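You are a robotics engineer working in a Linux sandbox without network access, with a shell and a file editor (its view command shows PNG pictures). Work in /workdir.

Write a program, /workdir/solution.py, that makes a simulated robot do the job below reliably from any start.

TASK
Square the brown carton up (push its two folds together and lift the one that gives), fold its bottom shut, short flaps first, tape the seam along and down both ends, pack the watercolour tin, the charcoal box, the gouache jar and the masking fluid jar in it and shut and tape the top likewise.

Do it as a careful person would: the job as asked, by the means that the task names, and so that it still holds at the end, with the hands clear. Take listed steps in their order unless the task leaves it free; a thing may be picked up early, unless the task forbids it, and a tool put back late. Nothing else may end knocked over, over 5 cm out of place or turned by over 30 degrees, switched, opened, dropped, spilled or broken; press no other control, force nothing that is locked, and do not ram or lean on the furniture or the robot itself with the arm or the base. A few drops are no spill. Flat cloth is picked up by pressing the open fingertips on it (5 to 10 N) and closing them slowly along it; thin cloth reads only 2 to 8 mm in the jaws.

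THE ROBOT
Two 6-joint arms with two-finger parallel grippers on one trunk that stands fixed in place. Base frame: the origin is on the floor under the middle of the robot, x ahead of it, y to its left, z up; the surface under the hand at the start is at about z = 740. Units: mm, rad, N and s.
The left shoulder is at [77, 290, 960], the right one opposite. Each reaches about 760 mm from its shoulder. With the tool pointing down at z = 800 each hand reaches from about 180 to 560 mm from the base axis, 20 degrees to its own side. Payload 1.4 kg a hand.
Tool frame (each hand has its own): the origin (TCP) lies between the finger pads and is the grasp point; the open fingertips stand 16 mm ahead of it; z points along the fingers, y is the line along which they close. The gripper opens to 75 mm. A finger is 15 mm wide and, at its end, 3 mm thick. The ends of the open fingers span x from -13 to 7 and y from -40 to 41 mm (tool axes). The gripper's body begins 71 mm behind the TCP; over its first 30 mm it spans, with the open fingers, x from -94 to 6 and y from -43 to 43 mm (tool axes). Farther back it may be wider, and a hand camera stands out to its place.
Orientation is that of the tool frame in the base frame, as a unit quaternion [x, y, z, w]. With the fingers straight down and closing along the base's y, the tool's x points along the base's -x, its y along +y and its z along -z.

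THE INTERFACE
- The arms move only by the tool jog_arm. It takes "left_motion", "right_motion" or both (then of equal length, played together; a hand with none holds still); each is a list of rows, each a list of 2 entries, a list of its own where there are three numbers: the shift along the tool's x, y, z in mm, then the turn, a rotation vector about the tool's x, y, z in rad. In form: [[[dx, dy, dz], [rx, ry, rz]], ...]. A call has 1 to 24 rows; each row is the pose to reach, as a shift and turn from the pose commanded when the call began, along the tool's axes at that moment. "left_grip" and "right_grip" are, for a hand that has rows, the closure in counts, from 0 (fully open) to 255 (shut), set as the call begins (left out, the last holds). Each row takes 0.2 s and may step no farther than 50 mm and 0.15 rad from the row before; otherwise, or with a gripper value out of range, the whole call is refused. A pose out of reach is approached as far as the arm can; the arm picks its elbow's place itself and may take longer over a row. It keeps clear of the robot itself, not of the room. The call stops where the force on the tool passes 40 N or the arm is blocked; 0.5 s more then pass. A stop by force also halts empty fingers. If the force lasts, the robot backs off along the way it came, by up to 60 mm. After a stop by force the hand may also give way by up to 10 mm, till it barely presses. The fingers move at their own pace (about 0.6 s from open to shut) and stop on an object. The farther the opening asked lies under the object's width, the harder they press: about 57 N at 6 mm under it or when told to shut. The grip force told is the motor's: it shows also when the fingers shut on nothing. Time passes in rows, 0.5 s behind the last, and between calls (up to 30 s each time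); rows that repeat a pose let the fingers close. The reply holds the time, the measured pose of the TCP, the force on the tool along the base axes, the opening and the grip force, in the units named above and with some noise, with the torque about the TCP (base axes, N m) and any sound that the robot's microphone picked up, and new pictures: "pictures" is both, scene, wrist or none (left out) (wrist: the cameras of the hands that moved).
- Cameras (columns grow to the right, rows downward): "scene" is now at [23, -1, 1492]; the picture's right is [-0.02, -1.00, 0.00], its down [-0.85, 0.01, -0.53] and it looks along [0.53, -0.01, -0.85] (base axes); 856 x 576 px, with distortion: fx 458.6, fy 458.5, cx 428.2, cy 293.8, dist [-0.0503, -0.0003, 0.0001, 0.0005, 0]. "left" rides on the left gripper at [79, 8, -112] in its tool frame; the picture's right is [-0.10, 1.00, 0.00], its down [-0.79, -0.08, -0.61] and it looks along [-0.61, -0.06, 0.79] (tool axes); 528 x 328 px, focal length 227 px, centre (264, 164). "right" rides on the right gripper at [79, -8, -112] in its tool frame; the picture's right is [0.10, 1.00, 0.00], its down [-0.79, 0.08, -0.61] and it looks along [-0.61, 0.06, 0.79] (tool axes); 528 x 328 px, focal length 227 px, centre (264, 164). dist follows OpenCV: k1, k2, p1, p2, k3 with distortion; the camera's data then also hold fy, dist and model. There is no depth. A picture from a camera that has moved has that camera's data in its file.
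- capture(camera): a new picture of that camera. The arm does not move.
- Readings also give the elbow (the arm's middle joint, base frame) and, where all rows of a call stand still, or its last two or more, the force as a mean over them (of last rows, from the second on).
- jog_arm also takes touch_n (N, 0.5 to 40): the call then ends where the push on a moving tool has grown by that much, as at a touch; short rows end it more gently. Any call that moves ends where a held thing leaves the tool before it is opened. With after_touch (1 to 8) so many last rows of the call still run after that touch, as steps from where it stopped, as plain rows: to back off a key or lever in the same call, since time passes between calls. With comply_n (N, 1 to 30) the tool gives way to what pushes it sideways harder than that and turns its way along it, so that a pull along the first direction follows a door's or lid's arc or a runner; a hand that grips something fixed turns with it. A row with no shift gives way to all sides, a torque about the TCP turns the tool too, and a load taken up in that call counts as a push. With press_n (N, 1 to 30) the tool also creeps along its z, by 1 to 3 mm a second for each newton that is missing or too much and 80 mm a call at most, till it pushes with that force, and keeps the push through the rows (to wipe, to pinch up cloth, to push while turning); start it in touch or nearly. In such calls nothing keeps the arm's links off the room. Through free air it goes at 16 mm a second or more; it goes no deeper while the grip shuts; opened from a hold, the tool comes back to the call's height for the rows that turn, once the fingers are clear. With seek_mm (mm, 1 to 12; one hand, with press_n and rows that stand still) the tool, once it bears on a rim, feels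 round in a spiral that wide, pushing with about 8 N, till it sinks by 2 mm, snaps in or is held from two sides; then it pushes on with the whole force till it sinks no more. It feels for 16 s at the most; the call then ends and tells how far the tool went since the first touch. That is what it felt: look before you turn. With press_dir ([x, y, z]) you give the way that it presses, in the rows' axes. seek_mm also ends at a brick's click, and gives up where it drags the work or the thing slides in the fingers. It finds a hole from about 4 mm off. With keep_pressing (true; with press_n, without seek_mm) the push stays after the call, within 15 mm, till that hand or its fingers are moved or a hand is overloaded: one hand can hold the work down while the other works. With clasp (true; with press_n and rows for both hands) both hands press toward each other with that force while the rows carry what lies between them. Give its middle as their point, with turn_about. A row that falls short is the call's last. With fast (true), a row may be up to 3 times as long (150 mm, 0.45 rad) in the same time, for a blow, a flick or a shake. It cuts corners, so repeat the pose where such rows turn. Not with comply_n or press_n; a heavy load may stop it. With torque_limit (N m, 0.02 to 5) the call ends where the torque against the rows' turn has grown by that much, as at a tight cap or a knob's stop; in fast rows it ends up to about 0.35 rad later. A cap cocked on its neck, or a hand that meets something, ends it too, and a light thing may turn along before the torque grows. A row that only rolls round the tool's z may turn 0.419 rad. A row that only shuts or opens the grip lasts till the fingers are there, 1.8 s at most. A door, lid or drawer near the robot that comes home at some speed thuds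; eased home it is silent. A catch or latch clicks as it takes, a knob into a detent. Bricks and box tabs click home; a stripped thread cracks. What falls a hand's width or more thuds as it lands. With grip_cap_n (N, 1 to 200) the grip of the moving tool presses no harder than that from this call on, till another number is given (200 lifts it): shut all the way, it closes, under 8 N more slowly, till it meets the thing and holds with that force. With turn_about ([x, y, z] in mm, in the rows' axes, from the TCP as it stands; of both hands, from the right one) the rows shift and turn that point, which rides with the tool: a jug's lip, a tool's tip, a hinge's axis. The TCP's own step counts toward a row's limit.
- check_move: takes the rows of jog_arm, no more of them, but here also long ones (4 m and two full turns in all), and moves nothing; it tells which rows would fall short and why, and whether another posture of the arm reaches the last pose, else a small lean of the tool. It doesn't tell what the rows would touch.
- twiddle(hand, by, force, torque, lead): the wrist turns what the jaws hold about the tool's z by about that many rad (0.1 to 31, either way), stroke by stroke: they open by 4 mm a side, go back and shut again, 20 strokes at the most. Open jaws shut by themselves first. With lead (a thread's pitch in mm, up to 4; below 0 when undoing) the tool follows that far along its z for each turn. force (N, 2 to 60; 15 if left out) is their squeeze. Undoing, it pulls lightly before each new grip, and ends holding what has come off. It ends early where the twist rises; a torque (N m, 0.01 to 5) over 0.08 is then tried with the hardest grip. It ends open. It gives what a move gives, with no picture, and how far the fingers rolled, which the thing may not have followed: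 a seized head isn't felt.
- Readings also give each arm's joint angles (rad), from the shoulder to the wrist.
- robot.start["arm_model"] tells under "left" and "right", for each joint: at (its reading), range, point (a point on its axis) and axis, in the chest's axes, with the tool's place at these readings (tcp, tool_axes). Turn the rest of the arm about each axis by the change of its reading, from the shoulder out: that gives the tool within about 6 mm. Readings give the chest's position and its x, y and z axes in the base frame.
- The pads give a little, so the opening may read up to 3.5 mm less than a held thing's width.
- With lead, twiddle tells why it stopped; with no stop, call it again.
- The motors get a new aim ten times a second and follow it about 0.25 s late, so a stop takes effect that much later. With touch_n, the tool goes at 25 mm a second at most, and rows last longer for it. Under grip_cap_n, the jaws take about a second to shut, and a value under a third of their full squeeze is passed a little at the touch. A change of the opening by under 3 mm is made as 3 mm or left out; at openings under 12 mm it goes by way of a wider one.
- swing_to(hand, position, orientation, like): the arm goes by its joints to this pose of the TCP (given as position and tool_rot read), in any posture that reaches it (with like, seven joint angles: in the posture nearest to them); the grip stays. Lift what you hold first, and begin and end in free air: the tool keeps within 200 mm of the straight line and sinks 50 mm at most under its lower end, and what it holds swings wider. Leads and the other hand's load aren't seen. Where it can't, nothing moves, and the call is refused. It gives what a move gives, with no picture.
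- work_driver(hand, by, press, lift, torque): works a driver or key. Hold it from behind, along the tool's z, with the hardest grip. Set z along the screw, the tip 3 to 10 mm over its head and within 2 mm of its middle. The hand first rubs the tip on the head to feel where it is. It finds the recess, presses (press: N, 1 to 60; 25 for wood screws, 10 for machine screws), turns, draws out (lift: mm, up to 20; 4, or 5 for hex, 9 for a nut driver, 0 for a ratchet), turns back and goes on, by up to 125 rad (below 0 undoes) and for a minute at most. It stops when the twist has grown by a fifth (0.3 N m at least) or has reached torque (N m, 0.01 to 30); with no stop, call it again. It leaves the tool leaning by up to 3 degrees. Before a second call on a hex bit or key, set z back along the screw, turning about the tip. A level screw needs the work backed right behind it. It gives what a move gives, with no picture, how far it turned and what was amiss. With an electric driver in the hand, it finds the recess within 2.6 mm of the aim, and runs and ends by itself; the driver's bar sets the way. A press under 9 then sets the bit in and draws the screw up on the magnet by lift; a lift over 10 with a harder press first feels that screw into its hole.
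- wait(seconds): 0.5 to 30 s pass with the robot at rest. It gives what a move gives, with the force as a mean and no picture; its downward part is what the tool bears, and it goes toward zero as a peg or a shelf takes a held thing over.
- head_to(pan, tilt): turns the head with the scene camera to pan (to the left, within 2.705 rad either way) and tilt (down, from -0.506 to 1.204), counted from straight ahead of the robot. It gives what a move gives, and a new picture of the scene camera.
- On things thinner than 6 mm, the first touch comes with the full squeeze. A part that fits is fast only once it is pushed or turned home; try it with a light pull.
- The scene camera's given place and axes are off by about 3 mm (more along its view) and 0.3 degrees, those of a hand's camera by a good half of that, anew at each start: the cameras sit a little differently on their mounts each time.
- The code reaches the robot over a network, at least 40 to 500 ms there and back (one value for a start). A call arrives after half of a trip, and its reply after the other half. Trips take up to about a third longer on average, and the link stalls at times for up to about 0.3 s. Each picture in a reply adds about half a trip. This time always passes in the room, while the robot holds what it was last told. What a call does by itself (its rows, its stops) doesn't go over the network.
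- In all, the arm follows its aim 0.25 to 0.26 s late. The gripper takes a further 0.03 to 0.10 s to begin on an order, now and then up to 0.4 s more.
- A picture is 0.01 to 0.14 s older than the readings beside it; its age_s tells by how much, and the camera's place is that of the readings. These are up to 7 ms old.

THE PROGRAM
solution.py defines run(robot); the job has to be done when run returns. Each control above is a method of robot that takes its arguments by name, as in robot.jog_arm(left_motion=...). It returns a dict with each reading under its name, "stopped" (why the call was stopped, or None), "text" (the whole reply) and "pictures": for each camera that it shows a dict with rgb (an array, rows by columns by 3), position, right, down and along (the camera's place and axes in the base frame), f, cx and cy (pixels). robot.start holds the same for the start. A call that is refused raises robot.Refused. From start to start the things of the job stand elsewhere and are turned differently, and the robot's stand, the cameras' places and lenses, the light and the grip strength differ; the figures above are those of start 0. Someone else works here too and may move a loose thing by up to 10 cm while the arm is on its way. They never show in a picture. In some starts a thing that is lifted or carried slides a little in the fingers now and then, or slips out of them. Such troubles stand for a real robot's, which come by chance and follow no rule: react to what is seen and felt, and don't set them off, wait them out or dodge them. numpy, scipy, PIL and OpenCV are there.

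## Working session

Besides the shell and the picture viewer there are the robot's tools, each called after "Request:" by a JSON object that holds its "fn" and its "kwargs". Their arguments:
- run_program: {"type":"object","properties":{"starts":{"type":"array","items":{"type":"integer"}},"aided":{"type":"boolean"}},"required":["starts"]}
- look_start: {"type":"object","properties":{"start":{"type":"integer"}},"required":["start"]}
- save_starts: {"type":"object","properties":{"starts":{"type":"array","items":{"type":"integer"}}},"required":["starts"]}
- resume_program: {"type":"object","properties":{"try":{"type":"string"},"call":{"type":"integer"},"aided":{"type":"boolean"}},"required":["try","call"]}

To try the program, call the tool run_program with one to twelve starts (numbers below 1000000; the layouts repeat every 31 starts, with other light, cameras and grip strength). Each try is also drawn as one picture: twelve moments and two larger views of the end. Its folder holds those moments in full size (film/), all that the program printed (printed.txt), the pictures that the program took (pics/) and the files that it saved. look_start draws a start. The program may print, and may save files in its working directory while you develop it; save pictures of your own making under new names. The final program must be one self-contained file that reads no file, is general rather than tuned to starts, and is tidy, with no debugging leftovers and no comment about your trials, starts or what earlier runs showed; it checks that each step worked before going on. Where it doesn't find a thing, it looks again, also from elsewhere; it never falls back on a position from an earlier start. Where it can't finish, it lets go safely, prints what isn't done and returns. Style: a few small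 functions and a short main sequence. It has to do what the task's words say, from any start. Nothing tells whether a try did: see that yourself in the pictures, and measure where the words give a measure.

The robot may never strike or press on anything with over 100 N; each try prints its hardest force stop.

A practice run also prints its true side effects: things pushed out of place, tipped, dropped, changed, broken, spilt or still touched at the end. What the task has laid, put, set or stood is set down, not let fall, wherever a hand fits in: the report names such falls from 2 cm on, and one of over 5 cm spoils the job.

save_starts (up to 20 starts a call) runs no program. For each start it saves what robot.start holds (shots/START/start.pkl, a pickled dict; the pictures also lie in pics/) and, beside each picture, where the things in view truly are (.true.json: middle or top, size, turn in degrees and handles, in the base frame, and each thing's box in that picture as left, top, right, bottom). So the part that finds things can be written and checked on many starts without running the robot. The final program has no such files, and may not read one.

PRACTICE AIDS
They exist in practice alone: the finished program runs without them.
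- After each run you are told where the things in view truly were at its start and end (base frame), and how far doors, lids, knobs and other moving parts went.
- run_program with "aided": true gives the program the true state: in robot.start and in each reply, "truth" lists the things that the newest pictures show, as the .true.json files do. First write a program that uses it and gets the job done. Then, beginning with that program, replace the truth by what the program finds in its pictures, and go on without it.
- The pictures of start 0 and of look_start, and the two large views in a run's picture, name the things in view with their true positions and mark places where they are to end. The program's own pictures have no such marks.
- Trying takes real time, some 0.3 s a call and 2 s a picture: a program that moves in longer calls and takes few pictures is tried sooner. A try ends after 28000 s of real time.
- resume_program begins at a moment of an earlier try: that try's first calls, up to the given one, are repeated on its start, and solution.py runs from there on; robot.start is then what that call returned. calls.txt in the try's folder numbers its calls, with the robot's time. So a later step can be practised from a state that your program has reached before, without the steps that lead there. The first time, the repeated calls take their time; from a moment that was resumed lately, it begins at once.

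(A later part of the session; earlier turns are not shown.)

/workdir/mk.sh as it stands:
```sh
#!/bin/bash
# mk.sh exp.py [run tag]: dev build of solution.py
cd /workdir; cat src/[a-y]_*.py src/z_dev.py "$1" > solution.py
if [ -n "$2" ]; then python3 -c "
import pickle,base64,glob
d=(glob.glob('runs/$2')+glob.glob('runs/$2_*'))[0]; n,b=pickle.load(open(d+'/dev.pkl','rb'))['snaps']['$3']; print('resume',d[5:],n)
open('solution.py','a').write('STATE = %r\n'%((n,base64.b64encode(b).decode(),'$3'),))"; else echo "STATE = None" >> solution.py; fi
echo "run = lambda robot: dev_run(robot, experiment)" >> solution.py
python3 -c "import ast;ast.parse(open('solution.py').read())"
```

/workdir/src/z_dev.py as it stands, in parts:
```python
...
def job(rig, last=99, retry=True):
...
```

```bash
cd /workdir; cat src/k_tape.py src/l_pack.py src/y_main.py src/z_dev.py
```

```text
# ---------------------------------------------------------------- taping

GUN_GRASP = shift(-48, -17.5, 25) @ Ry(-15) @ pointing(-UP, x=X)


def gun_room(rig, place, *more):
    """How far the gun would keep from the other things if it lay at a place."""
    balls = np.array(rig.gun.bulk)
    return min((box.distance(at(place, balls[:, :3])) - balls[:, 3]).min() for box in [*rig.boxes(but=["tape gun"])[1:], *more])


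def readiness(rig, place):
    """How far the gun at a place keeps out of the way of the work, and the room that the hand has to take it for taping."""
    lane = Box(rig.work @ Rz(55), (-160, 0), (-235, -100), (0, 200))
    return gun_room(rig, place, lane), room(rig, rig.right, place @ GUN_GRASP, "tape gun")


def gun_parks(rig):
    """Places where the gun lies ready for taping, with their cost."""
    places = []
    for x, y, yaw in itertools.product(range(390, 511, 20), range(-510, -360, 20), range(30, 71, 10)):
        gap, space = readiness(rig, spot(x, y, yaw))
        if gap > 0 and space > 5 and x > rig.front + 55:
            places.append((abs(x - 430) / 80 + abs(yaw - 60) / 30 - min(gap, 35) / 20 - min(space, 15) / 20, spot(x, y, yaw)))
    return sorted(places, key=lambda place: place[0])


def pull_gun(rig):
    """Press the fingertips on the gun's roll, and slide it to where its handle is easier to take."""
    def choose():
        start = rig.gun.frame
        for goal in (440, -420), (500, -420), (440, -500), (580, -420):
            way = goal - at(start, (-40, -17, 0))[:2]
            frames = [shift(*way * share) @ start for share in np.linspace(0, min(1, 170 / np.hypot(*way)), 7)]
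            if min(gun_room(rig, F) for F in frames) > min(5, gun_room(rig, start) - 3):
                T = touching(rig, rig.right, "tape gun", (30, 9, 55), frames, width=50)
                if T is not None:
                    return {rig.right: hover(start @ T), rig.left: ASIDE}, {rig.right: T}, frames
        raise Trouble("no hand gets at the tape gun")

    _, poses, frames = approach(rig, "tape gun", choose, 50)
    drag(rig, "tape gun", poses, frames, 9)
    rig.gun.expect(frames[-1])
    rig.stand_aside()
    find(rig, "tape gun")


def park_gun(rig):
    for _ in range(3):
        if not best_move(rig, "tape gun", gun_parks(rig)):
            pull_gun(rig)
    move_thing(rig, "tape gun", lambda: gun_parks(rig))


def take_gun(rig):
    """Take the gun for taping; if it doesn't lie right for that, turn it first."""
    def choose():
        if min(readiness(rig, rig.gun.frame) + np.array([12, 0])) < 0:
            park_gun(rig)
        return [{rig.right: hover(rig.gun.frame @ GUN_GRASP)}]

    approach(rig, "tape gun", choose, 75)
    pick(rig, rig.right, "tape gun", GUN_GRASP, GUN_GRASP)
    spy(rig, "gun", 0)


def gun_way(rig):
    """Poses that turn the gun toward the carton and begin to stand it up, with its nose just over the table."""
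    hand, lying = rig.right, rig.gun.frame
    swing = wrap(rig.carton.state[2] + 70 - yaw_of(lying)) + 110
    poses = [lying @ Rz(swing * share) @ shift(z=25 + 155 * sin(50 * share)) @ Ry(50 * share) @ GUN_GRASP
             for share in (1 / 3, 2 / 3, 1)]
    return [T for T in poses if hand.slack(T) > 0.03 and hand.clearance(hand.solve(T), rig.boxes()) > 8]


def hold_shut(rig):
    """Press both long flaps down with the left hand's open fingers, at the end of the seam that is taped last."""
    def astride(height):
        return {rig.left: fingertip(rig.carton.top, (0, 70, height), pointing(heading(-90, 45), x=-UP), (7, 0, 16))}

    approach(rig, "carton", lambda: [astride(95)], 75)
    rig.move(astride(70), settle=1)
    for height, force, width in ((45, 1, 75), (30, 5, 70), (15, 8, 60), (0, 12, 50)):
        rig.move(astride(height), {rig.left: -force * UP}, step=8, grips={rig.left: width})
    rig.carton.state[6:8] = 90
    if not sight(rig, "carton", [rig.look()], (8, 8, 4, 2), reach=0) or rig.left.pose[2, 3] > rig.left.goal[2, 3] + 12:
        raise Trouble("the flaps aren't held shut")


def hold_aside(rig):
    """Shift the left hand from the seam to the far flap, out of the gun's way."""
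    def on_flap(*point):
        return fingertip(rig.carton.top, point, pointing(heading(-150, 45), x=Y))

    rig.relax({rig.left: up(rig.left.goal, 25)})
    rig.move({rig.left: [on_flap(60, 70, 40), on_flap(52, 20, 15)]}, settle=1, grips={rig.left: 0})
    rig.move({rig.left: on_flap(52, 20, 0)}, step=6, hold=0)
    rig.move({rig.left: rig.left.goal}, {rig.left: -12 * UP})


def lay_tape(rig):
    """Roll the gun up one end wall, along the seam and down the other wall, and part the tape."""
    hand, top = rig.right, rig.carton.top
    hand.point = at(inv(hand.grasp), Gun.ROLLER)

    def pose(y, z, tilt):
        return top @ shift(0, y, z) @ Rx(tilt) @ pointing(-X, x=-UP) @ shift(*-Gun.ROLLER) @ hand.grasp

    def roll(y, z, tilt, along=0, down=0, **options):
        rig.move({hand: pose(y, z, tilt)}, {hand: top[:3, :3] @ (0, along, -down)}, step=6, angle=0.05, **options)
        check_hold(hand)
        spy(rig, "roll", (y, z, tilt, *at(inv(top) @ hand.pose, hand.point)))
        return at(inv(top) @ hand.pose, hand.point)

    def hop(*points):
        rig.relax({hand: [pose(*point) for point in points]}, step=12, settle=1)

    rig.travel({hand: pose(-150, -30, 10)})
    rig.heard.clear()
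    for force in 5.5, 7.5:
        hop((-132, -48, 10))
        roll(-114, -48, 10, 1)
        start = roll(-114, -48, 10, force, hold=3)[1] + 19
        for z in range(-16, 5, 4):
            if roll(-114, z, 10, force - 1)[2] > -12:
                break
        if "rip" in rig.heard:
            break
        hop((-132, -8, 10))
    else:
        raise Trouble("no tape comes off the roll")
    hop((-124, -5, 10), (-120, 26, 5), (start, 24, 5))
    roll(start, 12, 5, 0, 1)
    roll(start, 12, 5, 0, 5)
    roll(-15, 12, -10, 0.5, 5)
    hold_aside(rig)
    roll(50, 12, -30, 0.5, 5)
    roll(start + 175, 12, -50, 0.5, 4.5)
    level = roll(start + 191, 12, -56, 0.5, 3.5)[2] - 12
    hop((start + 195, level + 26, -56), (start + 226, level + 22, -56))
    hop((start + 224, level - 11, -56))
    roll(start + 209, level - 11, -56, -1)
    roll(start + 209, level - 11, -56, -5.5, hold=2)
    roll(start + 209, level - 48, -56, -5.5)
    roll(start + 209, level - 9, -56, -3)
    roll(start + 228, level - 9, -56)
    rig.move({hand: [pose(140, 50, -25), pose(-100, 80, 0)]})
    spy(rig, "parted", 0)


def tape_shows(view, frame):
    """How much warmer the middle of a stretch of the tape's way looks than the card on either side."""
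    middle, sides = (view.project(at(frame, patch(xs, (-3, 0, 3), 0))) for xs in (range(-12, 13, 6), (-52, -40, 40, 52)))
    if unit(view.camera[:3, 3] - frame[:3, 3]) @ frame[:3, 2] < 0.2 or not view.visible(middle).all():
        return 0
    beside = view.sample(view.colours["warm"], sides)[view.visible(sides)]
    return np.median(view.sample(view.colours["warm"], middle)) - np.median(beside) if len(beside) > 3 else 0


def check_tape(rig):
    """Look whether the tape runs all along the seam and down both end walls."""
    if not flaps_at(rig, LONG, 90, 50):
        raise Trouble("the tape doesn't hold the flaps shut")
    views = [rig.look()]
    approach(rig, "carton", lambda: [above(rig, *standing_clasp(rig, rig.carton.frame))], 12)
    views += [rig.look(arm) for arm in rig.arms]
    stretches = [shift(y=y) for y in range(-90, 91, 20)]
    stretches += [shift(0, 103 * side, z) @ Rx(-90 * side) for side in (1, -1) for z in (-14, -31)]
    shows = [max(tape_shows(view, rig.carton.top @ stretch) for view in views) for stretch in stretches]
    spy(rig, "tape", shows)
    if min(shows) < 0.15:
        raise Trouble("the tape has a gap")


def tape_seam(rig):
    flaps_at(rig, LONG, 50, 90)
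    swivel(rig, 53)
    take_gun(rig)
    hold_shut(rig)
    for T in gun_way(rig):
        rig.travel({rig.right: T}, hold=0)
    lay_tape(rig)
    rig.relax({rig.left: up(rig.left.goal, 60)})
    for T in gun_way(rig)[::-1]:
        rig.travel({rig.right: T}, hold=0)
    put(rig, rig.right, rig.gun.frame)
    rig.right.point = TIP
    check_tape(rig)


def return_gun(rig):
    home = rig.homes["tape gun"]
    places = sorted(((np.hypot(x, y) / 20 + abs(yaw) / 15, shift(x, y) @ home @ Rz(yaw))
                     for x, y, yaw in itertools.product((0, -10, 10), repeat=3)), key=lambda place: place[0])
    for _ in range(3):
        rig.stand_aside()
        if near(find(rig, "tape gun").frame, home, 28, 0.3):
            return
        if not best_move(rig, "tape gun", places):
            park_gun(rig)
        move_thing(rig, "tape gun", lambda: places)
    raise Trouble("the tape gun isn't back in its place")


# ---------------------------------------------------------------- packing

# Each item's place across the carton, its height, where along it the fingers hold it, and the hand's tilt.
# The jars stand on the flat things, since the short flaps sweep the carton's ends.
SLOTS = {"watercolour tin": (31, 8, -10, 16), "charcoal box": (-34, 8, -10, 16),
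         "gouache jar": (31, 30, 0, 12), "masking fluid jar": (-33, 34, 0, 12)}


def work_place(rig):
    return rig.work


def packing_place(rig):
    """Where the carton's length points to the right shoulder, which lets the upright hand fit in."""
    x, y = max(410, rig.front + 105), -185
    return spot(x, y, np.degrees(np.arctan2(y + 300, x - 60)) - 90)


def upright_grasp(rig, name, frame):
    """How the right hand can take an item for packing if it lies at this frame: the room it has, and its pose."""
    item = rig.things[name]
    held = shift(SLOTS[name][2], 0, 21 if item.period else 38) @ pointing(-UP, x=-X)
    poses = [Rz(azimuth) @ held for azimuth in range(0, 360, 180 if item.period else 30)]
    gaps = [room(rig, rig.right, frame @ T, name) for T in poses]
    best = int(np.argmax([min(gap, 15) + 5 * min(rig.right.slack(frame @ T), 0.5) for gap, T in zip(gaps, poses)]))
    return gaps[best], poses[best], held


def handover_places(rig, name):
    near = [entry for entry in free_places(rig, name) if np.hypot(*(entry[1][:2, 3] - (60, -300))) < 475]
    return list(itertools.islice((entry for entry in near[:500] if upright_grasp(rig, name, entry[1])[0] > 12), 60))


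def pack(rig, name):
    """Bring an item within the right hand's reach, and set it down in its place in the carton."""
    item, hand, (across, level, _, tilt) = rig.things[name], rig.right, SLOTS[name]

    def choose():
        if upright_grasp(rig, name, item.frame)[0] < 2:
            if not handover_places(rig, name):
                clear(rig, [HANDOVER], 0)
            move_thing(rig, name, lambda: handover_places(rig, name))
        _, shut, held = upright_grasp(rig, name, item.frame)
        return {hand: hover(item.frame @ shut), rig.left: ASIDE}, shut, held

    def over_slot(rise):
        lifted = shift(across, 0, level + item.width / 2 * sin(tilt))
        return rig.carton.frame @ lifted @ Ry(-tilt * np.sign(across)) @ shift(z=rise) @ Rz(90) @ hand.grasp

    def over_flap():
        return shift(*rig.carton.frame[:3, :3] @ (0, -50, 83 - level)) @ over_slot(100)

    if item.level:
        return
    pick(rig, hand, name, *approach(rig, name, choose, 75)[1:])
    approach(rig, "carton", lambda: [{hand: over_flap()}])
    rig.move({hand: over_slot(108 - level)}, settle=1)
    check_hold(hand)
    spy(rig, "mouth", 0)
    rig.move({hand: over_slot(0)}, step=12, hold=2)
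    spy(rig, "slot", 0)
    check_hold(hand)
    hand.held = None
    rig.grip({hand: item.width + 9})
    rig.move({hand: [over_slot(108 - level), over_flap()]}, step=18)
    item.expect(rig.carton.frame @ shift(across) @ Rz(90))
    if not shows_in_carton(rig, name, level):
        raise Trouble(f"the {name} doesn't show in the carton")


# ---------------------------------------------------------------- the job

def draw_back(rig, arm):
    """Pull the fingers out along their length, and lift the hand, as far as there is room."""
    backs = [arm.goal @ shift(z=-back) for back in (50, 25, 0)]
    ways = [[T, up(T, share * max(30, 950 - T[2, 3]))] for share in (1, 0.6, 0.3, 0) for T in backs]
    for way in ways:
        postures = np.array([arm.q, *map(arm.solve, way)])
        gaps = arm.clearance(postures, rig.fixed, rig.other(arm))
        if min(map(arm.slack, way)) > 0 and gaps.min() >= min(5, gaps[0] - 1):
            with contextlib.suppress(Trouble):
                return rig.move({arm: way}, step=15)
            arm.rest()


def let_go(rig):
    """Stop pushing, draw the hands clear, put back what they hold, and take them out of the way."""
    for arm in rig.arms:
        arm.rest()
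        if arm.held and not holds(arm):
            if arm.held.name not in rig.known:
                arm.held.state[:2] = (arm.pose @ inv(arm.grasp))[:2, 3]
            arm.held = None
    pinching = {arm: min(arm.width + 10, 75) for arm in rig.arms if arm.squeeze > 15 and arm.width > 1 and not arm.held}
    rig.move({arm: arm.goal for arm in rig.arms}, hold=3, grips=pinching)
    for arm in sorted(rig.arms, key=lambda arm: -arm.goal[2, 3]):
        draw_back(rig, arm)
        rig.confirm(arm)
    for arm in rig.arms:
        if arm.held:
            rig.travel({rig.other(arm): ASIDE})
            put(rig, arm, arm.held.frame)
    rig.stand_aside()


def attempt(rig, step, *arguments):
    """Do a step; after a trouble, let go, look at everything anew and try again."""
    for tries_left in (3, 2, 1, 0):
        try:
            if tries_left < 3:
                let_go(rig)
            if rig.work is not None:
                refresh(rig)
            return step(rig, *arguments)
        except Trouble as trouble:
            print(f"Trouble: {trouble}.")
            if not tries_left:
                raise


def get_ready(rig):
    calibrate(rig, survey(rig))


def closing(end):
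    return [(f"folding the short {end} flaps", fold_short_flaps), (f"folding the long {end} flaps", fold_long_flaps),
            (f"taping the {end}", tape_seam)]


STEPS = [("finding the things", get_ready),
         ("squaring the carton up", square_up),
         ("standing it bottom up", tip_over, 1),
         *closing("bottom"),
         ("turning it back", swivel, 0),
         ("laying it on its side", tip_over, 2),
         ("standing it on its bottom", tip_over, 3),
         ("opening its top", open_short_flaps),
         ("bringing it to the right hand", lead_by_flap, packing_place),
         *((f"packing the {name}", pack, name) for name in ITEMS),
         ("bringing it back to the middle", lead_by_flap, work_place),
         *closing("top"),
         ("putting the tape gun back", return_gun)]


def run(robot):
    rig = Rig(robot)
    for number, (_, step, *arguments) in enumerate(STEPS):
        try:
            attempt(rig, step, *arguments)
        except Trouble:
            print("Not done:", "; ".join(name for name, *_ in STEPS[number:]))
            with contextlib.suppress(Trouble):
                let_go(rig)
            return
    print("The carton is packed and taped.")

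# ======================================================================= DEV LAYER (not in the final program)
import pickle, os, base64, time, traceback
np.set_printoptions(precision=1, suppress=True, linewidth=220)
TRUTH = {}
DEV = dict(n=0, log=[], snaps={}, pics=0, arms=[], text=[])
_print = print


def print(*a, end='\n'):
    DEV['text'].append(' '.join(map(str, a)))
    if globals().get('DRY'): _print(*a)



class Spy:
    def __init__(s, robot):
        s.robot, s.start = robot, robot.start
        s.Refused = getattr(robot, 'Refused', RuntimeError)
        s.note(robot.start)

    def note(s, r):
        DEV['last'] = r
        for t in r.get('truth', []):
            TRUTH[t['name'].replace('brown carton ', '')] = t

    def __getattr__(s, name):
        def call(**kw):
            r = getattr(s.robot, name)(**kw)
            DEV['n'] += 1
            s.note(r)
            small = {k: v for k, v in kw.items() if 'motion' not in k}
            DEV['log'].append((DEV['n'], name, small, {k: v for k, v in r.items() if k not in ('pictures', 'text')}))
            if name == 'jog_arm' and 'rig' in DEV:
                DEV['arms'].append((DEV['n'], [(a.name, a.want, a.sense, a.bias, a.push, bool(a.held), a.goal, a.offset, a.base) for a in DEV['rig'].arms if a.name + '_motion' in kw]))
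            return r
        return call


def snap(rig, tag):
    robot, rig.robot = rig.robot, None
    DEV['snaps'][tag] = (DEV['n'], None if globals().get('DRY') else Pick((rig, TRUTH)))
    rig.robot = robot
    print('SNAP', tag, DEV['n'], 't=%.0f' % next((l[3]['clock'] for l in DEV['log'][::-1] if 'clock' in l[3]), 0))


def show(rig, tag=''):
    o = f"{tag} #{DEV['n']}"
    I = lambda v: ','.join('%d' % round(x) for x in v)
    r = next((l[3] for l in DEV['log'][::-1] if 'clock' in l[3]), None)
    for a in rig.arms:
        T, G = a.pose, a.goal
        o += f" | {a.name[0]} p {I(T[:3,3])} off {I(T[:3,3]-G[:3,3])} deg {I(np.degrees(turn_of(T@inv(G))))} F {I(r[a.name+'_contact_force']) if r else ''} w {a.width:.0f}"
    print(o)


def dev_run(robot, main):
    spy = Spy(robot)
    if STATE:
        DEV['n'], blob = STATE[0], base64.b64decode(STATE[1])
        rig, old = Unpick(blob)
        TRUTH.update({**old, **TRUTH})
        rig.robot = spy
    else:
        rig = Rig(spy)
    DEV['rig'] = rig
    try:
        main(rig)
    except Exception as e:
        print('ERR', repr(e), [f'{f.name}:{f.lineno}' for f in traceback.extract_tb(e.__traceback__)[1:]])
    finally:
        rig.look()
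        pickle.dump({k: v for k, v in DEV.items() if k not in ('last', 'rig')}, open('dev.pkl', 'wb'))
        open('log.txt', 'w').write('\n'.join(DEV['text']) + '\n')
        _print(DEV['text'][-1][:200], 'cpu %.0f' % time.process_time())
        robot.head_to(pan=2.5, tilt=-0.5)


class _P(pickle.Pickler):
    def persistent_id(s, o):
        return o.__name__ if isinstance(o, type) and globals().get(o.__name__) is o and o.__module__ == Rig.__module__ else None


class _U(pickle.Unpickler):
    def persistent_load(s, name):
        return globals()[name]


def Pick(o):
    import io
    f = io.BytesIO(); _P(f).dump(o); return f.getvalue()


def Unpick(b):
    import io
    return _U(io.BytesIO(b)).load()




def true_states():
    T, o = TRUTH, {}
    if 'inside' in T:
        t = T['inside']; m = np.array([*t['top'][:2], 0.]) + 45 * heading(t['yaw'] + 90, 0) + 70 * heading(t['yaw'], 0)
        o['carton'] = [m[0], m[1], wrap(t['yaw'] + 90)]
    for k, n, d in (('tape gun', 'red tape gun', 0),) + tuple((n, n, 90) for n in ITEMS):
        if n in T: o[k] = [*T[n]['centre'][:2], T[n]['yaw'] + d]
    return o


def errors(rig, tag='', names=None):
    t = true_states()
    print(tag, 'ERRS', ' '.join('%s %s' % (k[:4], ','.join('%.0f' % v for v in [*(rig.things[k].state[:2] - t[k][:2]), wrap(rig.things[k].state[2] - t[k][2], rig.things[k].period or 1e-3)])) for k in t if not names or k in names))


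def flaps(tag=''):
    T = TRUTH
    print(tag, '#%d' % DEV['n'], ' '.join(''.join(w[0] if w != 'bottom' else '_' for w in k.split()) + ':%d' % t['now'] for k, t in sorted(T.items()) if 'now' in t and abs(t['now']) > 3 and k not in ('back wall', 'right wall')), T.get('inside', {}).get('top'), T.get('inside', {}).get('yaw'), 'tilt', T.get('brown carton', {}).get('tilt'))


def spy(rig, tag, value):
    if globals().get('DRY'): return
    if tag == 'judge': return print('   judge %.2f' % value[0], ','.join('%d' % round(v) for v in value[1:]))
    if tag in ('last look', 'put look'): return print('  ', tag, '#%d' % DEV['n'], value[0], '%.2f %.0f %.2f' % value[1:])
    if tag in ('stance', 'packed'): return print('  ', tag, value)
    if tag == 'longs': return flaps(f'  longs {value} F ' + ' '.join('%.1f/%.0f' % (np.linalg.norm(a.push), apart(a.pose, a.goal)[0]) for a in rig.arms))
    if tag == 'moved': return print('  MOVED', value)
    if tag == 'tape': return print('  tape', ' '.join('%.2f' % v for v in value))
    if tag == 'roll':
        heard = DEV['last'].get('heard')
        return print('  roll #%d' % DEV['n'], ','.join('%d' % round(v) for v in value[:3]), '->', ','.join('%d' % round(v) for v in value[3:]), heard or '')
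    if tag in SPY:
        rig.look(rig.right) if tag in ('gun', 'mouth', 'slot') else rig.look()
    if tag in SPY + ('square', 'true'): flaps(f'  {tag} {value}')
    show(rig, f'  {tag} {value}')
    if tag == 'parted': print('  heard', rig.heard)


SPY = 'gun', 'slot', 'shorts', 'parted'


def carton_error(rig):
    c, t = rig.carton, TRUTH.get('inside')
    print('  carton', c.state)
    flaps('  true')


def job(rig, last=99, retry=True):
    first = int(STATE[2]) if STATE else 0
    for i, (_, step, *arguments) in enumerate(STEPS):
        if first <= i <= last:
            snap(rig, str(i))
            print('STEP', i, step.__name__, *[a for a in arguments if not callable(a)])
            attempt(rig, step, *arguments) if retry else step(rig, *arguments)
            carton_error(rig)
    snap(rig, str(last + 1))
    print('DONE')
```

```bash
cd /workdir/x; (timeout 280 python3 dry2.py 0 2>&1 | tail -8) & (timeout 280 python3 dry2.py 27 2>&1 | tail -8); wait; cat dry2.py | head -80
```

```text
27 t=1030 cpu 33 13 travel r slack (0.02, [405, -183, 991]); 18 carry l trunk (-5, [304, 44, 814]); 18 lay_tape r trunk (-1, [220, 115, 931])
0 t=1128 cpu 42 5 carry l trunk (4, [339, -1, 885]); 6 carry l trunk (4, [343, 2, 885]); 18 carry l trunk (-7, [294, -11, 814]); 18 lay_tape r trunk (-1, [210, 59, 931])
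# kinematic dry run of the whole job on true layouts, with collision warnings: dry2.py n [n...]
import core,sys,time
from core import *
core.DRY=True; P=core._print
def fakeshove(rig,name,*a):
    shove(rig,name,*a); t=rig.things[name]; sh=at(inv(t.frame),(60,300,0)); side=np.sign(sh[1]); end=-np.sign(sh[0])
    t.expect(t.frame@shift(-end*34)@Rz(-35*side*end)@shift(end*34)); P('shove',name)
def go(n):
    rig=fake(n); st=rig.robot.start; clock=[0]; warn={}; now=['']
    class R:
        start=st; Refused=ZeroDivisionError
        def __getattr__(s,k):
            def f(**kw):
                clock[0]+=0.2*max([len(v) for k,v in kw.items() if 'motion' in k]+[0])+.7
                for a in rig.arms:
                    if a.name+'_grip' in kw:
                        a.width=75*(1-kw[a.name+'_grip']/255); fr=sys._getframe(); names=[]
                        while fr: names.append(fr.f_code.co_name); fr=fr.f_back
                        if 'pick' in names: a.width=min((t for k,t in rig.things.items() if k!='carton'),key=lambda t:np.hypot(*(t.state[:2]-a.goal[:2,3]))).width-1
                        elif {'lead_by_flap','true_up'}&set(names) and a.width<1: a.width=3
                    a.q=a.want
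                return dict(stopped=None,heard='rip, rip, rip')
            return f
    rig.robot=R(); rig.look=lambda arm=None:None
    def sight(rig,name,*a,**k): rig.known.add(name); return 1
    def judge(rig,*shapes):
        fr=sys._getframe(1); k=fr.f_code.co_name; i=0
        if k in('square_up','tip_over'): i=(fr.f_locals['_']>0)==(k=='square_up')
        rig.stand_aside(); rig.carton.state=np.r_[rig.carton.state[:3],shapes[int(i)]]; return int(i)
    core.judge=judge; core.shove=fakeshove; core.tape_shows=lambda *a:1; core.sight=sight; core.feel_table=lambda rig,poses: rig.move(poses); core.print=lambda *a,**k:None
    old=core.Arm.aim
    def aim(a,T):
        r=old(a,T); fr=sys._getframe(); names=[]
        while fr: names.append(fr.f_code.co_name); fr=fr.f_back
        where=next(k for k in names if k not in ('aim','move','relax','grip','follow','<dictcomp>','<listcomp>','roll','shear','stand_aside','first_end','seam','last_end','cover'))
        def note(k,v,lim):
            key=now[0],where,a.name[0],k
            if v<lim and v<warn.get(key,(99,))[0]: warn[key]=(round(float(v),2 if k=='slack' else None),[int(x) for x in T[:3,3]])
        note('slack',a.slack(T),0.03)
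        if where!='travel':
            c,rad=a.balls(a.want); c,rad=c[3:],rad[3:]
            for k,b in zip(('trunk','pole','shL','shR','leaflet','kit'),rig.fixed[1:]): note(k,(b.distance(c)-rad).min(),5)
            for k in rig.known-{'carton'}:
                if where not in('pick','put') and not rig.things[k].level: note(k[:5],min((b.distance(c)-rad).min() for b in rig.things[k].boxes()),0)
        return r
    core.Arm.aim=aim; t0=time.time()
    try:
        for i,(_,step,*args) in enumerate(STEPS):
            now[0]=i
            if i: step(rig,*args)
    except Trouble as e: warn['FAIL',now[0]]=str(e),[f.name for f in traceback.extract_tb(e.__traceback__)[1:]]
    core.Arm.aim=old
    P(n,'t=%d cpu %d'%(clock[0],time.time()-t0),'; '.join(' '.join(map(str,k))+' '+str(v) for k,v in warn.items()),flush=True)
for n in sys.argv[1:]: go(int(n))
```

```bash
cd /workdir; cat > x/r1.py <<'E'
def experiment(rig):
    job(rig, 2)
E
./mk.sh x/r1.py 083_start215 2; ls runs | tail -14
```

```text
resume 083_start215 104
078_start52
082_start38
083_start103
083_start115
083_start186
083_start189
083_start203
083_start205
083_start209
083_start212
083_start213
083_start214
083_start215
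083_start216
```

Request:
{"fn": "resume_program", "kwargs": {"try": "083_start215", "call": 104, "aided": true}}

```text
start 215: the program ran to its end; ended at 231 s after 24 calls; force stops 0; side effects: none; picture: runs/084_start215/film.png
truly, at the start (base frame, mm): brown carton middle [424.0, -136.0, 742.0], turned -55.0 degrees; watercolour tin middle [379.0, 74.0, 751.0], turned -19.0 degrees; brown carton inside top [388.0, -162.0, 813.0], turned -55.0 degrees; charcoal box middle [500.0, 85.0, 753.0], turned -69.0 degrees; gouache jar middle [505.0, 186.0, 761.0], turned -91.0 degrees; masking fluid jar middle [422.0, 186.0, 761.0], turned 106.0 degrees; brown carton left bottom flap middle [340.0, -159.0, 748.0], turned to 0.0 degrees (shut 90.0, open 0.0); brown carton left wall middle [407.0, -111.0, 748.0], turned to 2.0 degrees (shut 90.0, open 0.0); brown carton front bottom flap middle [354.0, -186.0, 742.0], turned to 0.0 degrees (shut 90.0, open 0.0); brown carton left top flap middle [475.0, -64.0, 748.0], turned to 0.0 degrees (shut 90.0, open 0.0); brown carton front top flap middle [495.0, -86.0, 742.0], turned to 0.0 degrees (shut 90.0, open 0.0); brown carton back bottom flap middle [434.0, -300.0, 751.0], turned to 0.0 degrees (shut 90.0, open 0.0); brown carton back wall middle [505.0, -250.0, 751.0], turned to 178.0 degrees (shut 90.0, open 0.0); brown carton back top flap middle [576.0, -201.0, 751.0], turned to 0.0 degrees (shut 90.0, open 0.0)
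truly, at the end (base frame, mm): brown carton inside top [402.0, -123.0, 906.0], turned -89.0 degrees; charcoal box middle [630.0, 216.0, 753.0], turned -91.0 degrees; frame side middle [422.0, -754.0, 827.0], turned -90.0 degrees; frame side middle [422.0, -821.0, 827.0], turned 90.0 degrees; wooden holder middle [422.0, -788.0, 753.0], turned -90.0 degrees; red tape gun middle [496.0, -550.0, 769.0], turned 20.0 degrees; glazing sheet middle [575.0, -780.0, 808.0], turned -90.0 degrees
truly, parts that move: brown carton left bottom flap turns from 90 (shut) to 0 (open) degrees: 0 at the start, 0 to 0 on the way, 0 at the end; brown carton left wall turns from 90 (shut) to 0 (open) degrees: 2 at the start, 2 to 135 on the way, 87.7 at the end; brown carton front bottom flap turns from 90 (shut) to 0 (open) degrees: 0 at the start, 0 to 0.1 on the way, 0.1 at the end; brown carton left top flap turns from 90 (shut) to 0 (open) degrees: 0 at the start, 0 to 1.9 on the way, 1.2 at the end; brown carton front top flap turns from 90 (shut) to 0 (open) degrees: 0 at the start, 0 to 0.1 on the way, 0.1 at the end; brown carton back bottom flap turns from 90 (shut) to 0 (open) degrees: 0 at the start, 0 to 0.5 on the way, 0.5 at the end; brown carton back wall turns from 90 (shut) to 0 (open) degrees: 178 at the start, 45 to 178 on the way, 92.3 at the end; brown carton back top flap turns from 90 (shut) to 0 (open) degrees: 0 at the start, 0 to 0.7 on the way, 0.7 at the end
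DONE cpu 2
```

```bash
cd /workdir; cut -c1-200 runs/084_start215/log.txt; cat > x/r1.py <<'E'
def experiment(rig):
    job(rig, 8)
E
./mk.sh x/r1.py 083_start186 7
```

```text
SNAP 2 104 t=0
STEP 2 tip_over 1
   judge 0.00 421,-94,1,88,0,0,0,0,1
   judge 0.98 421,-94,1,87,0,0,0,0,0
  carry 0 #115 | l p 414,23,869 off -1,-2,4 deg -1,-1,0 F 0,10,-2 w 11 | r p 421,-212,873 off 4,1,8 deg 0,-2,0 F 1,-10,-1 w 12
  carry 0 #116 | l p 394,16,897 off -1,-1,0 deg 0,-1,0 F -1,9,-3 w 11 | r p 404,-218,905 off 8,3,9 deg 0,-3,1 F 0,-8,0 w 12
  carry 0 #117 | l p 377,11,908 off -5,2,-9 deg 1,0,0 F -2,9,-4 w 11 | r p 389,-224,923 off 6,5,5 deg 1,-2,1 F -1,-8,0 w 12
  carry 0 #118 | l p 370,5,914 off -2,3,-11 deg 2,0,0 F -3,10,-2 w 11 | r p 380,-231,930 off 7,6,6 deg 3,-2,1 F 0,-8,0 w 12
  carry 0 #119 | l p 365,-4,911 off 1,2,-4 deg 1,-1,0 F -3,10,-1 w 11 | r p 371,-240,917 off 7,4,2 deg 2,-2,0 F -1,-8,0 w 12
  carry 0 #120 | l p 394,-6,903 off 1,-1,3 deg -1,-1,0 F -4,11,2 w 11 | r p 399,-242,903 off 7,2,3 deg 1,-2,-1 F -2,-11,1 w 12
  carry 0 #121 | l p 424,-7,891 off 3,-2,8 deg -1,-1,0 F -3,10,2 w 11 | r p 431,-243,891 off 10,1,8 deg 2,-3,-1 F -1,-11,2 w 12
  carry 0 #122 | l p 443,-7,867 off -3,-2,5 deg -1,0,0 F -4,12,1 w 11 | r p 450,-243,864 off 4,1,2 deg 1,-1,-1 F -3,-10,0 w 12
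   judge 0.94 405,-124,2,86,0,0,0,0,1
   judge 0.00 410,-125,0,88,0,0,0,0,0
  carton [ 405.  -124.     1.6   86.4    0.     0.     0.     0.     1. ]
  true #126 lw:87 [402.0, -123.0, 906.0] -89.0 tilt 90
SNAP 3 126 t=227
DONE
resume 083_start186 350
```

Request:
{"fn": "resume_program", "kwargs": {"try": "083_start186", "call": 350, "aided": true}}

```text
start 186: the program ran to its end; ended at 633 s after 47 calls; force stops 0; side effects: none; picture: runs/085_start186/film.png
truly, at the start (base frame, mm): watercolour tin middle [321.0, 81.0, 751.0], turned -179.0 degrees; brown carton inside top [519.0, -84.0, 813.0], turned -174.0 degrees; charcoal box middle [435.0, 134.0, 753.0], turned 112.0 degrees; gouache jar middle [561.0, 47.0, 761.0], turned -111.0 degrees; masking fluid jar middle [572.0, 207.0, 761.0], turned 158.0 degrees; brown carton back top flap middle [394.0, -229.0, 751.0], turned to 0.0 degrees (shut 90.0, open 0.0); brown carton back wall middle [384.0, -144.0, 751.0], turned to 178.0 degrees (shut 90.0, open 0.0); brown carton right top flap middle [363.0, -229.0, 744.0], turned to -0.0 degrees (shut 90.0, open 0.0); brown carton right wall middle [354.0, -147.0, 744.0], turned to 2.0 degrees (shut 90.0, open 0.0); brown carton back bottom flap middle [375.0, -58.0, 751.0], turned to 0.0 degrees (shut 90.0, open 0.0); brown carton right bottom flap middle [346.0, -65.0, 744.0], turned to -0.0 degrees (shut 90.0, open 0.0); brown carton front top flap middle [533.0, -214.0, 742.0], turned to 0.0 degrees (shut 90.0, open 0.0); brown carton left top flap middle [562.0, -207.0, 748.0], turned to 0.0 degrees (shut 90.0, open 0.0); brown carton left wall middle [553.0, -125.0, 748.0], turned to 2.0 degrees (shut 90.0, open 0.0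); brown carton front bottom flap middle [514.0, -43.0, 742.0], turned to 0.0 degrees (shut 90.0, open 0.0); brown carton left bottom flap middle [544.0, -43.0, 748.0], turned to 0.0 degrees (shut 90.0, open 0.0)
truly, at the end (base frame, mm): brown carton middle [476.0, -89.0, 792.0], turned -91.0 degrees; gouache jar middle [561.0, 47.0, 761.0], turned -111.0 degrees; masking fluid jar middle [572.0, 207.0, 761.0], turned 158.0 degrees; frame side middle [372.0, -754.0, 827.0], turned -90.0 degrees; frame side middle [372.0, -821.0, 827.0], turned 90.0 degrees; red tape gun middle [434.0, -492.0, 769.0], turned 50.0 degrees; wooden holder middle [372.0, -788.0, 753.0], turned -90.0 degrees; glazing sheet middle [525.0, -780.0, 808.0], turned -90.0 degrees
truly, parts that move: brown carton back top flap turns from 90 (shut) to 0 (open) degrees: 0 at the start, -1.3 to 6.1 on the way, 1.3 at the end; brown carton back wall turns from 90 (shut) to 0 (open) degrees: 178 at the start, 45 to 178 on the way, 92.8 at the end; brown carton right top flap turns from 90 (shut) to 0 (open) degrees: -0 at the start, -0.2 to -0 on the way, -0 at the end; brown carton right wall turns from 90 (shut) to 0 (open) degrees: 2 at the start, 2 to 135 on the way, 87.2 at the end; brown carton back bottom flap turns from 90 (shut) to 0 (open) degrees: 0 at the start, 0 to 90.3 on the way, 90 at the end; brown carton right bottom flap turns from 90 (shut) to 0 (open) degrees: -0 at the start, -0.1 to 162.7 on the way, 89.9 at the end; brown carton front top flap turns from 90 (shut) to 0 (open) degrees: 0 at the start, -1.7 to 4.9 on the way, 0.6 at the end; brown carton left top flap turns from 90 (shut) to 0 (open) degrees: 0 at the start, 0 to 0.5 on the way, 0.4 at the end
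DONE cpu 3
```

```bash
cd /workdir; cut -c1-170 runs/085_start186/log.txt; grep -E "^STEP|Trouble" runs/083_start213/log.txt | head -20; for s in 212 214 216 209; do echo == $s; grep -E "^STEP|Trouble|SNAP" runs/083_start$s/log.txt | tail -8 | cut -c1-120; done
```

```text
SNAP 7 350 t=0
STEP 7 tip_over 2
   judge 0.63 449,-92,1,82,0,0,0,0,2
   judge 0.89 406,-92,0,87,90,90,90,90,1
  carry 0 #362 | l p 401,24,897 off -1,-3,5 deg -1,-1,-1 F -1,9,-2 w 12 | r p 408,-209,901 off 4,2,9 deg 0,-2,0 F 0,-8,-1 w 12
  carry 0 #363 | l p 390,27,910 off -2,0,0 deg 0,0,0 F -1,9,-1 w 12 | r p 393,-206,918 off 1,5,8 deg 1,-1,2 F -1,-10,-1 w 12
  carry 0 #364 | l p 384,27,916 off 2,0,-1 deg 0,-1,1 F -2,10,-1 w 12 | r p 387,-207,922 off 4,5,5 deg 2,-2,1 F -2,-10,0 w 12
  carry 0 #365 | l p 375,27,904 off 1,1,-6 deg 1,-1,0 F -2,10,-1 w 11 | r p 378,-206,914 off 4,5,4 deg 2,-1,1 F -1,-9,0 w 12
  carry 0 #366 | l p 362,27,883 off -3,1,-6 deg 1,0,0 F -4,10,-1 w 11 | r p 366,-206,892 off 2,6,3 deg 3,0,0 F -2,-9,-1 w 12
  carry 0 #367 | l p 384,26,863 off -3,0,-3 deg 1,0,0 F -3,10,0 w 11 | r p 391,-208,869 off 4,5,3 deg 2,-1,0 F -2,-9,1 w 12
  carry 0 #368 | l p 405,26,839 off -3,0,-3 deg 1,0,0 F -4,10,-1 w 11 | r p 412,-208,843 off 3,4,2 deg 2,-1,-1 F -3,-8,0 w 12
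  carry 0 #369 | l p 423,24,821 off -2,-2,6 deg 0,0,0 F -5,10,2 w 12 | r p 428,-209,820 off 2,3,5 deg 2,0,-1 F -3,-10,2 w 12
   judge 0.95 406,-86,1,88,0,0,0,0,2
   judge 0.65 364,-88,0,92,90,90,90,90,1
  carton [405.6 -85.9   0.9  88.3   0.    0.    0.    0.    2. ]
  true #373 b_f:90 f_f:90 l_f:89 lw:87 r_f:89 [381.0, -84.0, 894.0] -90.0 tilt 180
SNAP 8 373 t=597
STEP 8 tip_over 3
   judge 0.70 359,-89,0,91,0,0,0,0,3
   judge 0.95 406,-86,1,89,0,0,0,0,2
  carry 0 #384 | l p 401,28,876 off 1,-3,11 deg -1,-2,0 F 0,10,-2 w 12 | r p 402,-205,868 off -2,2,3 deg 0,0,0 F 0,-9,-2 w 12
  carry 0 #385 | l p 409,29,893 off 10,-1,14 deg -1,-4,1 F 1,9,-2 w 12 | r p 406,-204,886 off 4,4,7 deg 1,-2,1 F 0,-10,-2 w 12
  carry 0 #386 | l p 408,28,890 off 7,-1,6 deg 0,-3,1 F -2,10,0 w 12 | r p 402,-205,885 off -1,4,2 deg 2,0,1 F -2,-9,0 w 12
  carry 0 #387 | l p 411,27,877 off 9,0,1 deg 0,-3,1 F -2,10,-1 w 11 | r p 402,-206,878 off -1,5,2 deg 2,0,1 F -3,-9,0 w 12
  carry 0 #388 | l p 407,27,854 off 7,1,-3 deg 1,-2,1 F -3,10,-1 w 12 | r p 399,-206,859 off -1,6,2 deg 2,0,0 F -2,-10,0 w 12
  carry 0 #389 | l p 422,25,839 off 4,-1,2 deg 0,-2,1 F -3,10,1 w 12 | r p 416,-208,839 off -2,4,2 deg 2,0,0 F -3,-9,0 w 12
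  carry 0 #390 | l p 437,26,817 off 3,0,1 deg 0,-2,1 F -3,10,1 w 12 | r p 434,-208,818 off 0,4,2 deg 2,0,0 F -3,-9,0 w 12
  carry 0 #391 | l p 449,25,801 off 3,-1,7 deg -1,-1,0 F -4,10,2 w 12 | r p 445,-209,802 off -1,3,7 deg 1,1,0 F -4,-10,3 w 12
   judge 0.97 411,-92,-1,93,0,0,0,0,3
   judge 0.80 455,-94,2,86,0,0,0,0,2
  carton [411.2 -92.4  -0.9  92.6   0.    0.    0.    0.    3. ]
  true #395 b_f:90 f_f:90 l_f:89 lw:87 r_f:89 [381.0, -84.0, 894.0] -90.0 tilt 90
SNAP 9 395 t=629
DONE
STEP 0 get_ready
STEP 1 square_up
STEP 2 tip_over 1
STEP 3 fold_short_flaps
STEP 4 fold_long_flaps
STEP 5 tape_seam
Trouble: no hand can move the tape gun.
Trouble: no hand can move the tape gun.
Trouble: no hand can move the tape gun.
Trouble: no hand can move the tape gun.
ERR Trouble('no hand can move the tape gun') ['experiment:2135', 'job:2130', 'attempt:1935', 'tape_seam:1799', 'take_gun:1682', 'move_thing:1158', 'approach:902', 'choose:1154']
== 212
STEP 17 fold_long_flaps
SNAP 18 643 t=1061
STEP 18 tape_seam
Trouble: a move ended early: stopped in row 6 (right hand): the held thing left the tool; the commanded pose is now the 
Trouble: no hand can move the tape gun.
Trouble: no hand can move the tape gun.
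Trouble: no hand can move the tape gun.
ERR Trouble('no hand can move the tape gun') ['experiment:2135', 'job:2130', 'attempt:1935', 'tape_seam:1799', 'take_gun
== 214
STEP 4 fold_long_flaps
SNAP 5 191 t=286
STEP 5 tape_seam
Trouble: the tape has a gap.
Trouble: a move ended early: stopped in row 8 (right hand): the held thing left the tool; the commanded pose is now the 
Trouble: no hand can move the tape gun.
Trouble: no hand can move the tape gun.
ERR Trouble('no hand can move the tape gun') ['experiment:2135', 'job:2130', 'attempt:1935', 'tape_seam:1799', 'take_gun
== 216
STEP 4 fold_long_flaps
SNAP 5 193 t=284
STEP 5 tape_seam
Trouble: a move ended early: stopped in row 13 (right hand): the held thing left the tool; the commanded pose is now the
Trouble: the right hand can't reach [ 613. -286.  830.].
Trouble: no hand can move the tape gun.
Trouble: no hand can move the tape gun.
ERR Trouble('no hand can move the tape gun') ['experiment:2135', 'job:2130', 'attempt:1935', 'tape_seam:1799', 'take_gun
== 209
STEP 4 fold_long_flaps
SNAP 5 184 t=320
STEP 5 tape_seam
Trouble: a move ended early: stopped in row 13 (right hand): the held thing left the tool; the commanded pose is now the
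Trouble: the tape gun can't be found.
Trouble: the tape gun can't be found.
Trouble: the tape gun can't be found.
ERR Trouble("the tape gun can't be found") ['experiment:2135', 'job:2130', 'attempt:1935', 'tape_seam:1799', 'take_gun:1
```

```bash
cd /workdir/x; cat t29.py; timeout 500 python3 t29.py '0[78][0-9]_*' 2>&1 | cut -c1-220 | tail -60
```

```text
# worker moves, slides and slips in aided runs
from core import *
I=lambda v:','.join('%d'%round(x) for x in v)
for d in sorted(sum((glob.glob('/workdir/runs/'+p) for p in sys.argv[1:]),[])):
    try: L=pickle.load(open(d+'/dev.pkl','rb'))['log']
    except Exception: continue
    last={}; prev=None; held={}
    for n,k,kw,r in L:
        if 'left_width' not in r: continue
        T={t['name']:t for t in r.get('truth',[]) if any(w in t['name'] for w in ('tin','jar','charcoal','gun'))}
        for h in ('left','right'):
            H=shift(*r[h+'_position']); H[:3,:3]=Rotation.from_quat(r[h+'_tool_rot']).as_matrix()
            if kw.get(h+'_grip')==255 and 18<r[h+'_width']<56 and T:
                nm=min(T,key=lambda k:np.linalg.norm(np.array(T[k]['centre'])-H[:3,3])); held[h]=[nm,at(inv(H),T[nm]['centre']),H[:3,3],r['clock'],0,H[:3,3]]
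            elif h in held:
                nm,rel,p0,t0,path,pl=held[h]; held[h][4]+=np.linalg.norm(H[:3,3]-pl); held[h][5]=H[:3,3]
                if h+'_grip' in kw: del held[h]
                elif 'left the tool' in (r.get('stopped') or '') and h in r['stopped']:
                    print(os.path.basename(d),n,'SLIP',nm[:8],'dt %.1f'%(r['clock']-t0),'moved',I(H[:3,3]-p0),'path %d'%held[h][4],'->',T.get(nm,{}).get('centre'),T.get(nm,{}).get('tilt')); del held[h]
                elif nm in T:
                    e=at(inv(H),T[nm]['centre'])-rel
                    if np.linalg.norm(e)>(16 if 'gun' in nm else 9): print(os.path.basename(d),n,'slide',nm[:8],I(e),'path %d'%held[h][4]); held[h][1]=rel+e
        for nm,t in T.items():
            c=np.array(t['centre'])
            if nm in last and np.linalg.norm(c-last[nm][0])>20 and not any(v[0]==nm for v in held.values()) and not r.get('stopped') and abs(c[2]-last[nm][0][2])<3 and c[2]<772 and n-last[nm][1]<6:
                h=min(('left','right'),key=lambda h:np.linalg.norm(r[h+'_position']-last[nm][0]))
                print(os.path.basename(d),n,'WORKER',nm[:8],I(c-last[nm][0]),'hand was %d now %d away'%tuple(np.linalg.norm(x[h+'_position']-last[nm][0]) for x in (prev,r)),'t%d'%r['clock'])
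            last[nm]=c,n
        prev=r
078_start49 82 WORKER watercol 26,25,0 hand was 654 now 654 away t169
078_start52 67 WORKER watercol -28,70,0 hand was 168 now 69 away t145
078_start52 272 SLIP red tape dt 44.8 moved 110,209,190 path 402 -> [522.0, -234.0, 769.0] 0
078_start52 697 WORKER watercol 30,168,1 hand was 169 now 229 away t1419
078_start52 697 WORKER charcoal -10,118,0 hand was 143 now 188 away t1419
083_start103 229 slide red tape 6,-12,13 path 162
083_start103 234 slide red tape -5,12,-15 path 599
083_start103 269 slide red tape 8,-12,10 path 2263
083_start103 277 slide red tape -8,13,-6 path 2518
083_start103 461 slide charcoal 9,2,-5 path 333
083_start103 550 slide masking  -1,-1,16 path 40
083_start103 551 slide masking  1,9,-3 path 195
083_start103 570 WORKER watercol 30,109,0 hand was 167 now 185 away t891
083_start103 570 WORKER charcoal -13,57,0 hand was 140 now 152 away t891
083_start103 676 slide red tape 3,-13,12 path 157
083_start103 680 slide red tape -5,10,-16 path 485
083_start103 716 slide red tape 6,-9,15 path 2024
083_start103 722 slide red tape -7,11,-10 path 2221
083_start115 102 slide masking  -8,-6,1 path 240
083_start115 630 WORKER watercol -12,86,1 hand was 177 now 201 away t1105
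083_start115 630 WORKER charcoal -57,30,1 hand was 147 now 173 away t1105
083_start186 600 WORKER watercol 27,121,1 hand was 171 now 197 away t963
083_start186 600 WORKER charcoal -9,63,1 hand was 143 now 160 away t963
083_start189 41 slide watercol 9,-2,-2 path 247
083_start189 424 slide watercol 5,4,7 path 244
083_start189 446 slide charcoal -4,3,29 path 43
083_start189 449 slide charcoal 2,-1,-9 path 97
083_start189 489 slide gouache  -7,-3,33 path 33
083_start189 490 SLIP gouache  dt 3.8 moved -1,0,39 path 39 -> [551.0, 94.0, 761.0] 0
083_start189 557 slide masking  0,1,16 path 45
083_start189 576 WORKER watercol 28,88,1 hand was 177 now 187 away t1070
083_start189 576 WORKER charcoal -15,32,1 hand was 147 now 157 away t1070
083_start203 60 slide watercol -9,-11,4 path 308
083_start203 136 WORKER gouache  31,-14,0 hand was 37 now 38 away t304
083_start203 182 slide gouache  -13,3,2 path 34
083_start203 183 slide gouache  6,6,4 path 256
083_start203 415 slide gouache  1,10,1 path 224
083_start203 458 WORKER gouache  2,27,0 hand was 248 now 208 away t1034
083_start203 641 slide red tape -13,3,9 path 2422
083_start203 791 slide watercol 0,9,1 path 400
083_start203 829 slide charcoal 4,7,-4 path 365
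083_start203 859 slide gouache  -11,-6,-4 path 384
083_start203 902 slide masking  -6,-6,-6 path 309
083_start203 920 WORKER watercol 26,120,0 hand was 180 now 206 away t1880
083_start203 920 WORKER charcoal -12,63,0 hand was 151 now 168 away t1880
083_start205 427 slide watercol -2,-14,-2 path 372
083_start205 470 slide charcoal -7,-10,-5 path 453
083_start205 513 slide gouache  -7,-10,-4 path 394
083_start205 555 slide masking  -6,-5,-4 path 298
083_start205 573 WORKER watercol 25,165,1 hand was 179 now 238 away t1044
083_start205 573 WORKER charcoal -10,108,1 hand was 150 now 193 away t1044
083_start209 285 SLIP red tape dt 118.9 moved 131,319,218 path 2030 -> [626.0, -158.0, 791.0] 90
083_start212 443 WORKER masking  -33,-64,0 hand was 431 now 137 away t730
083_start212 580 WORKER watercol 31,161,1 hand was 174 now 231 away t971
083_start212 580 WORKER charcoal -14,107,1 hand was 145 now 186 away t971
083_start212 729 SLIP red tape dt 130.5 moved 33,17,70 path 2364 -> [467.0, -445.0, 769.0] 0
083_start214 48 WORKER masking  -54,-11,0 hand was 187 now 128 away t87
083_start214 110 WORKER masking  -2,33,0 hand was 108 now 199 away t173
083_start214 368 SLIP red tape dt 27.5 moved 35,55,146 path 195 -> [431.0, -393.0, 769.0] 0
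083_start216 296 SLIP red tape dt 109.8 moved 83,120,208 path 2309 -> [572.0, -328.0, 769.0] 0
```

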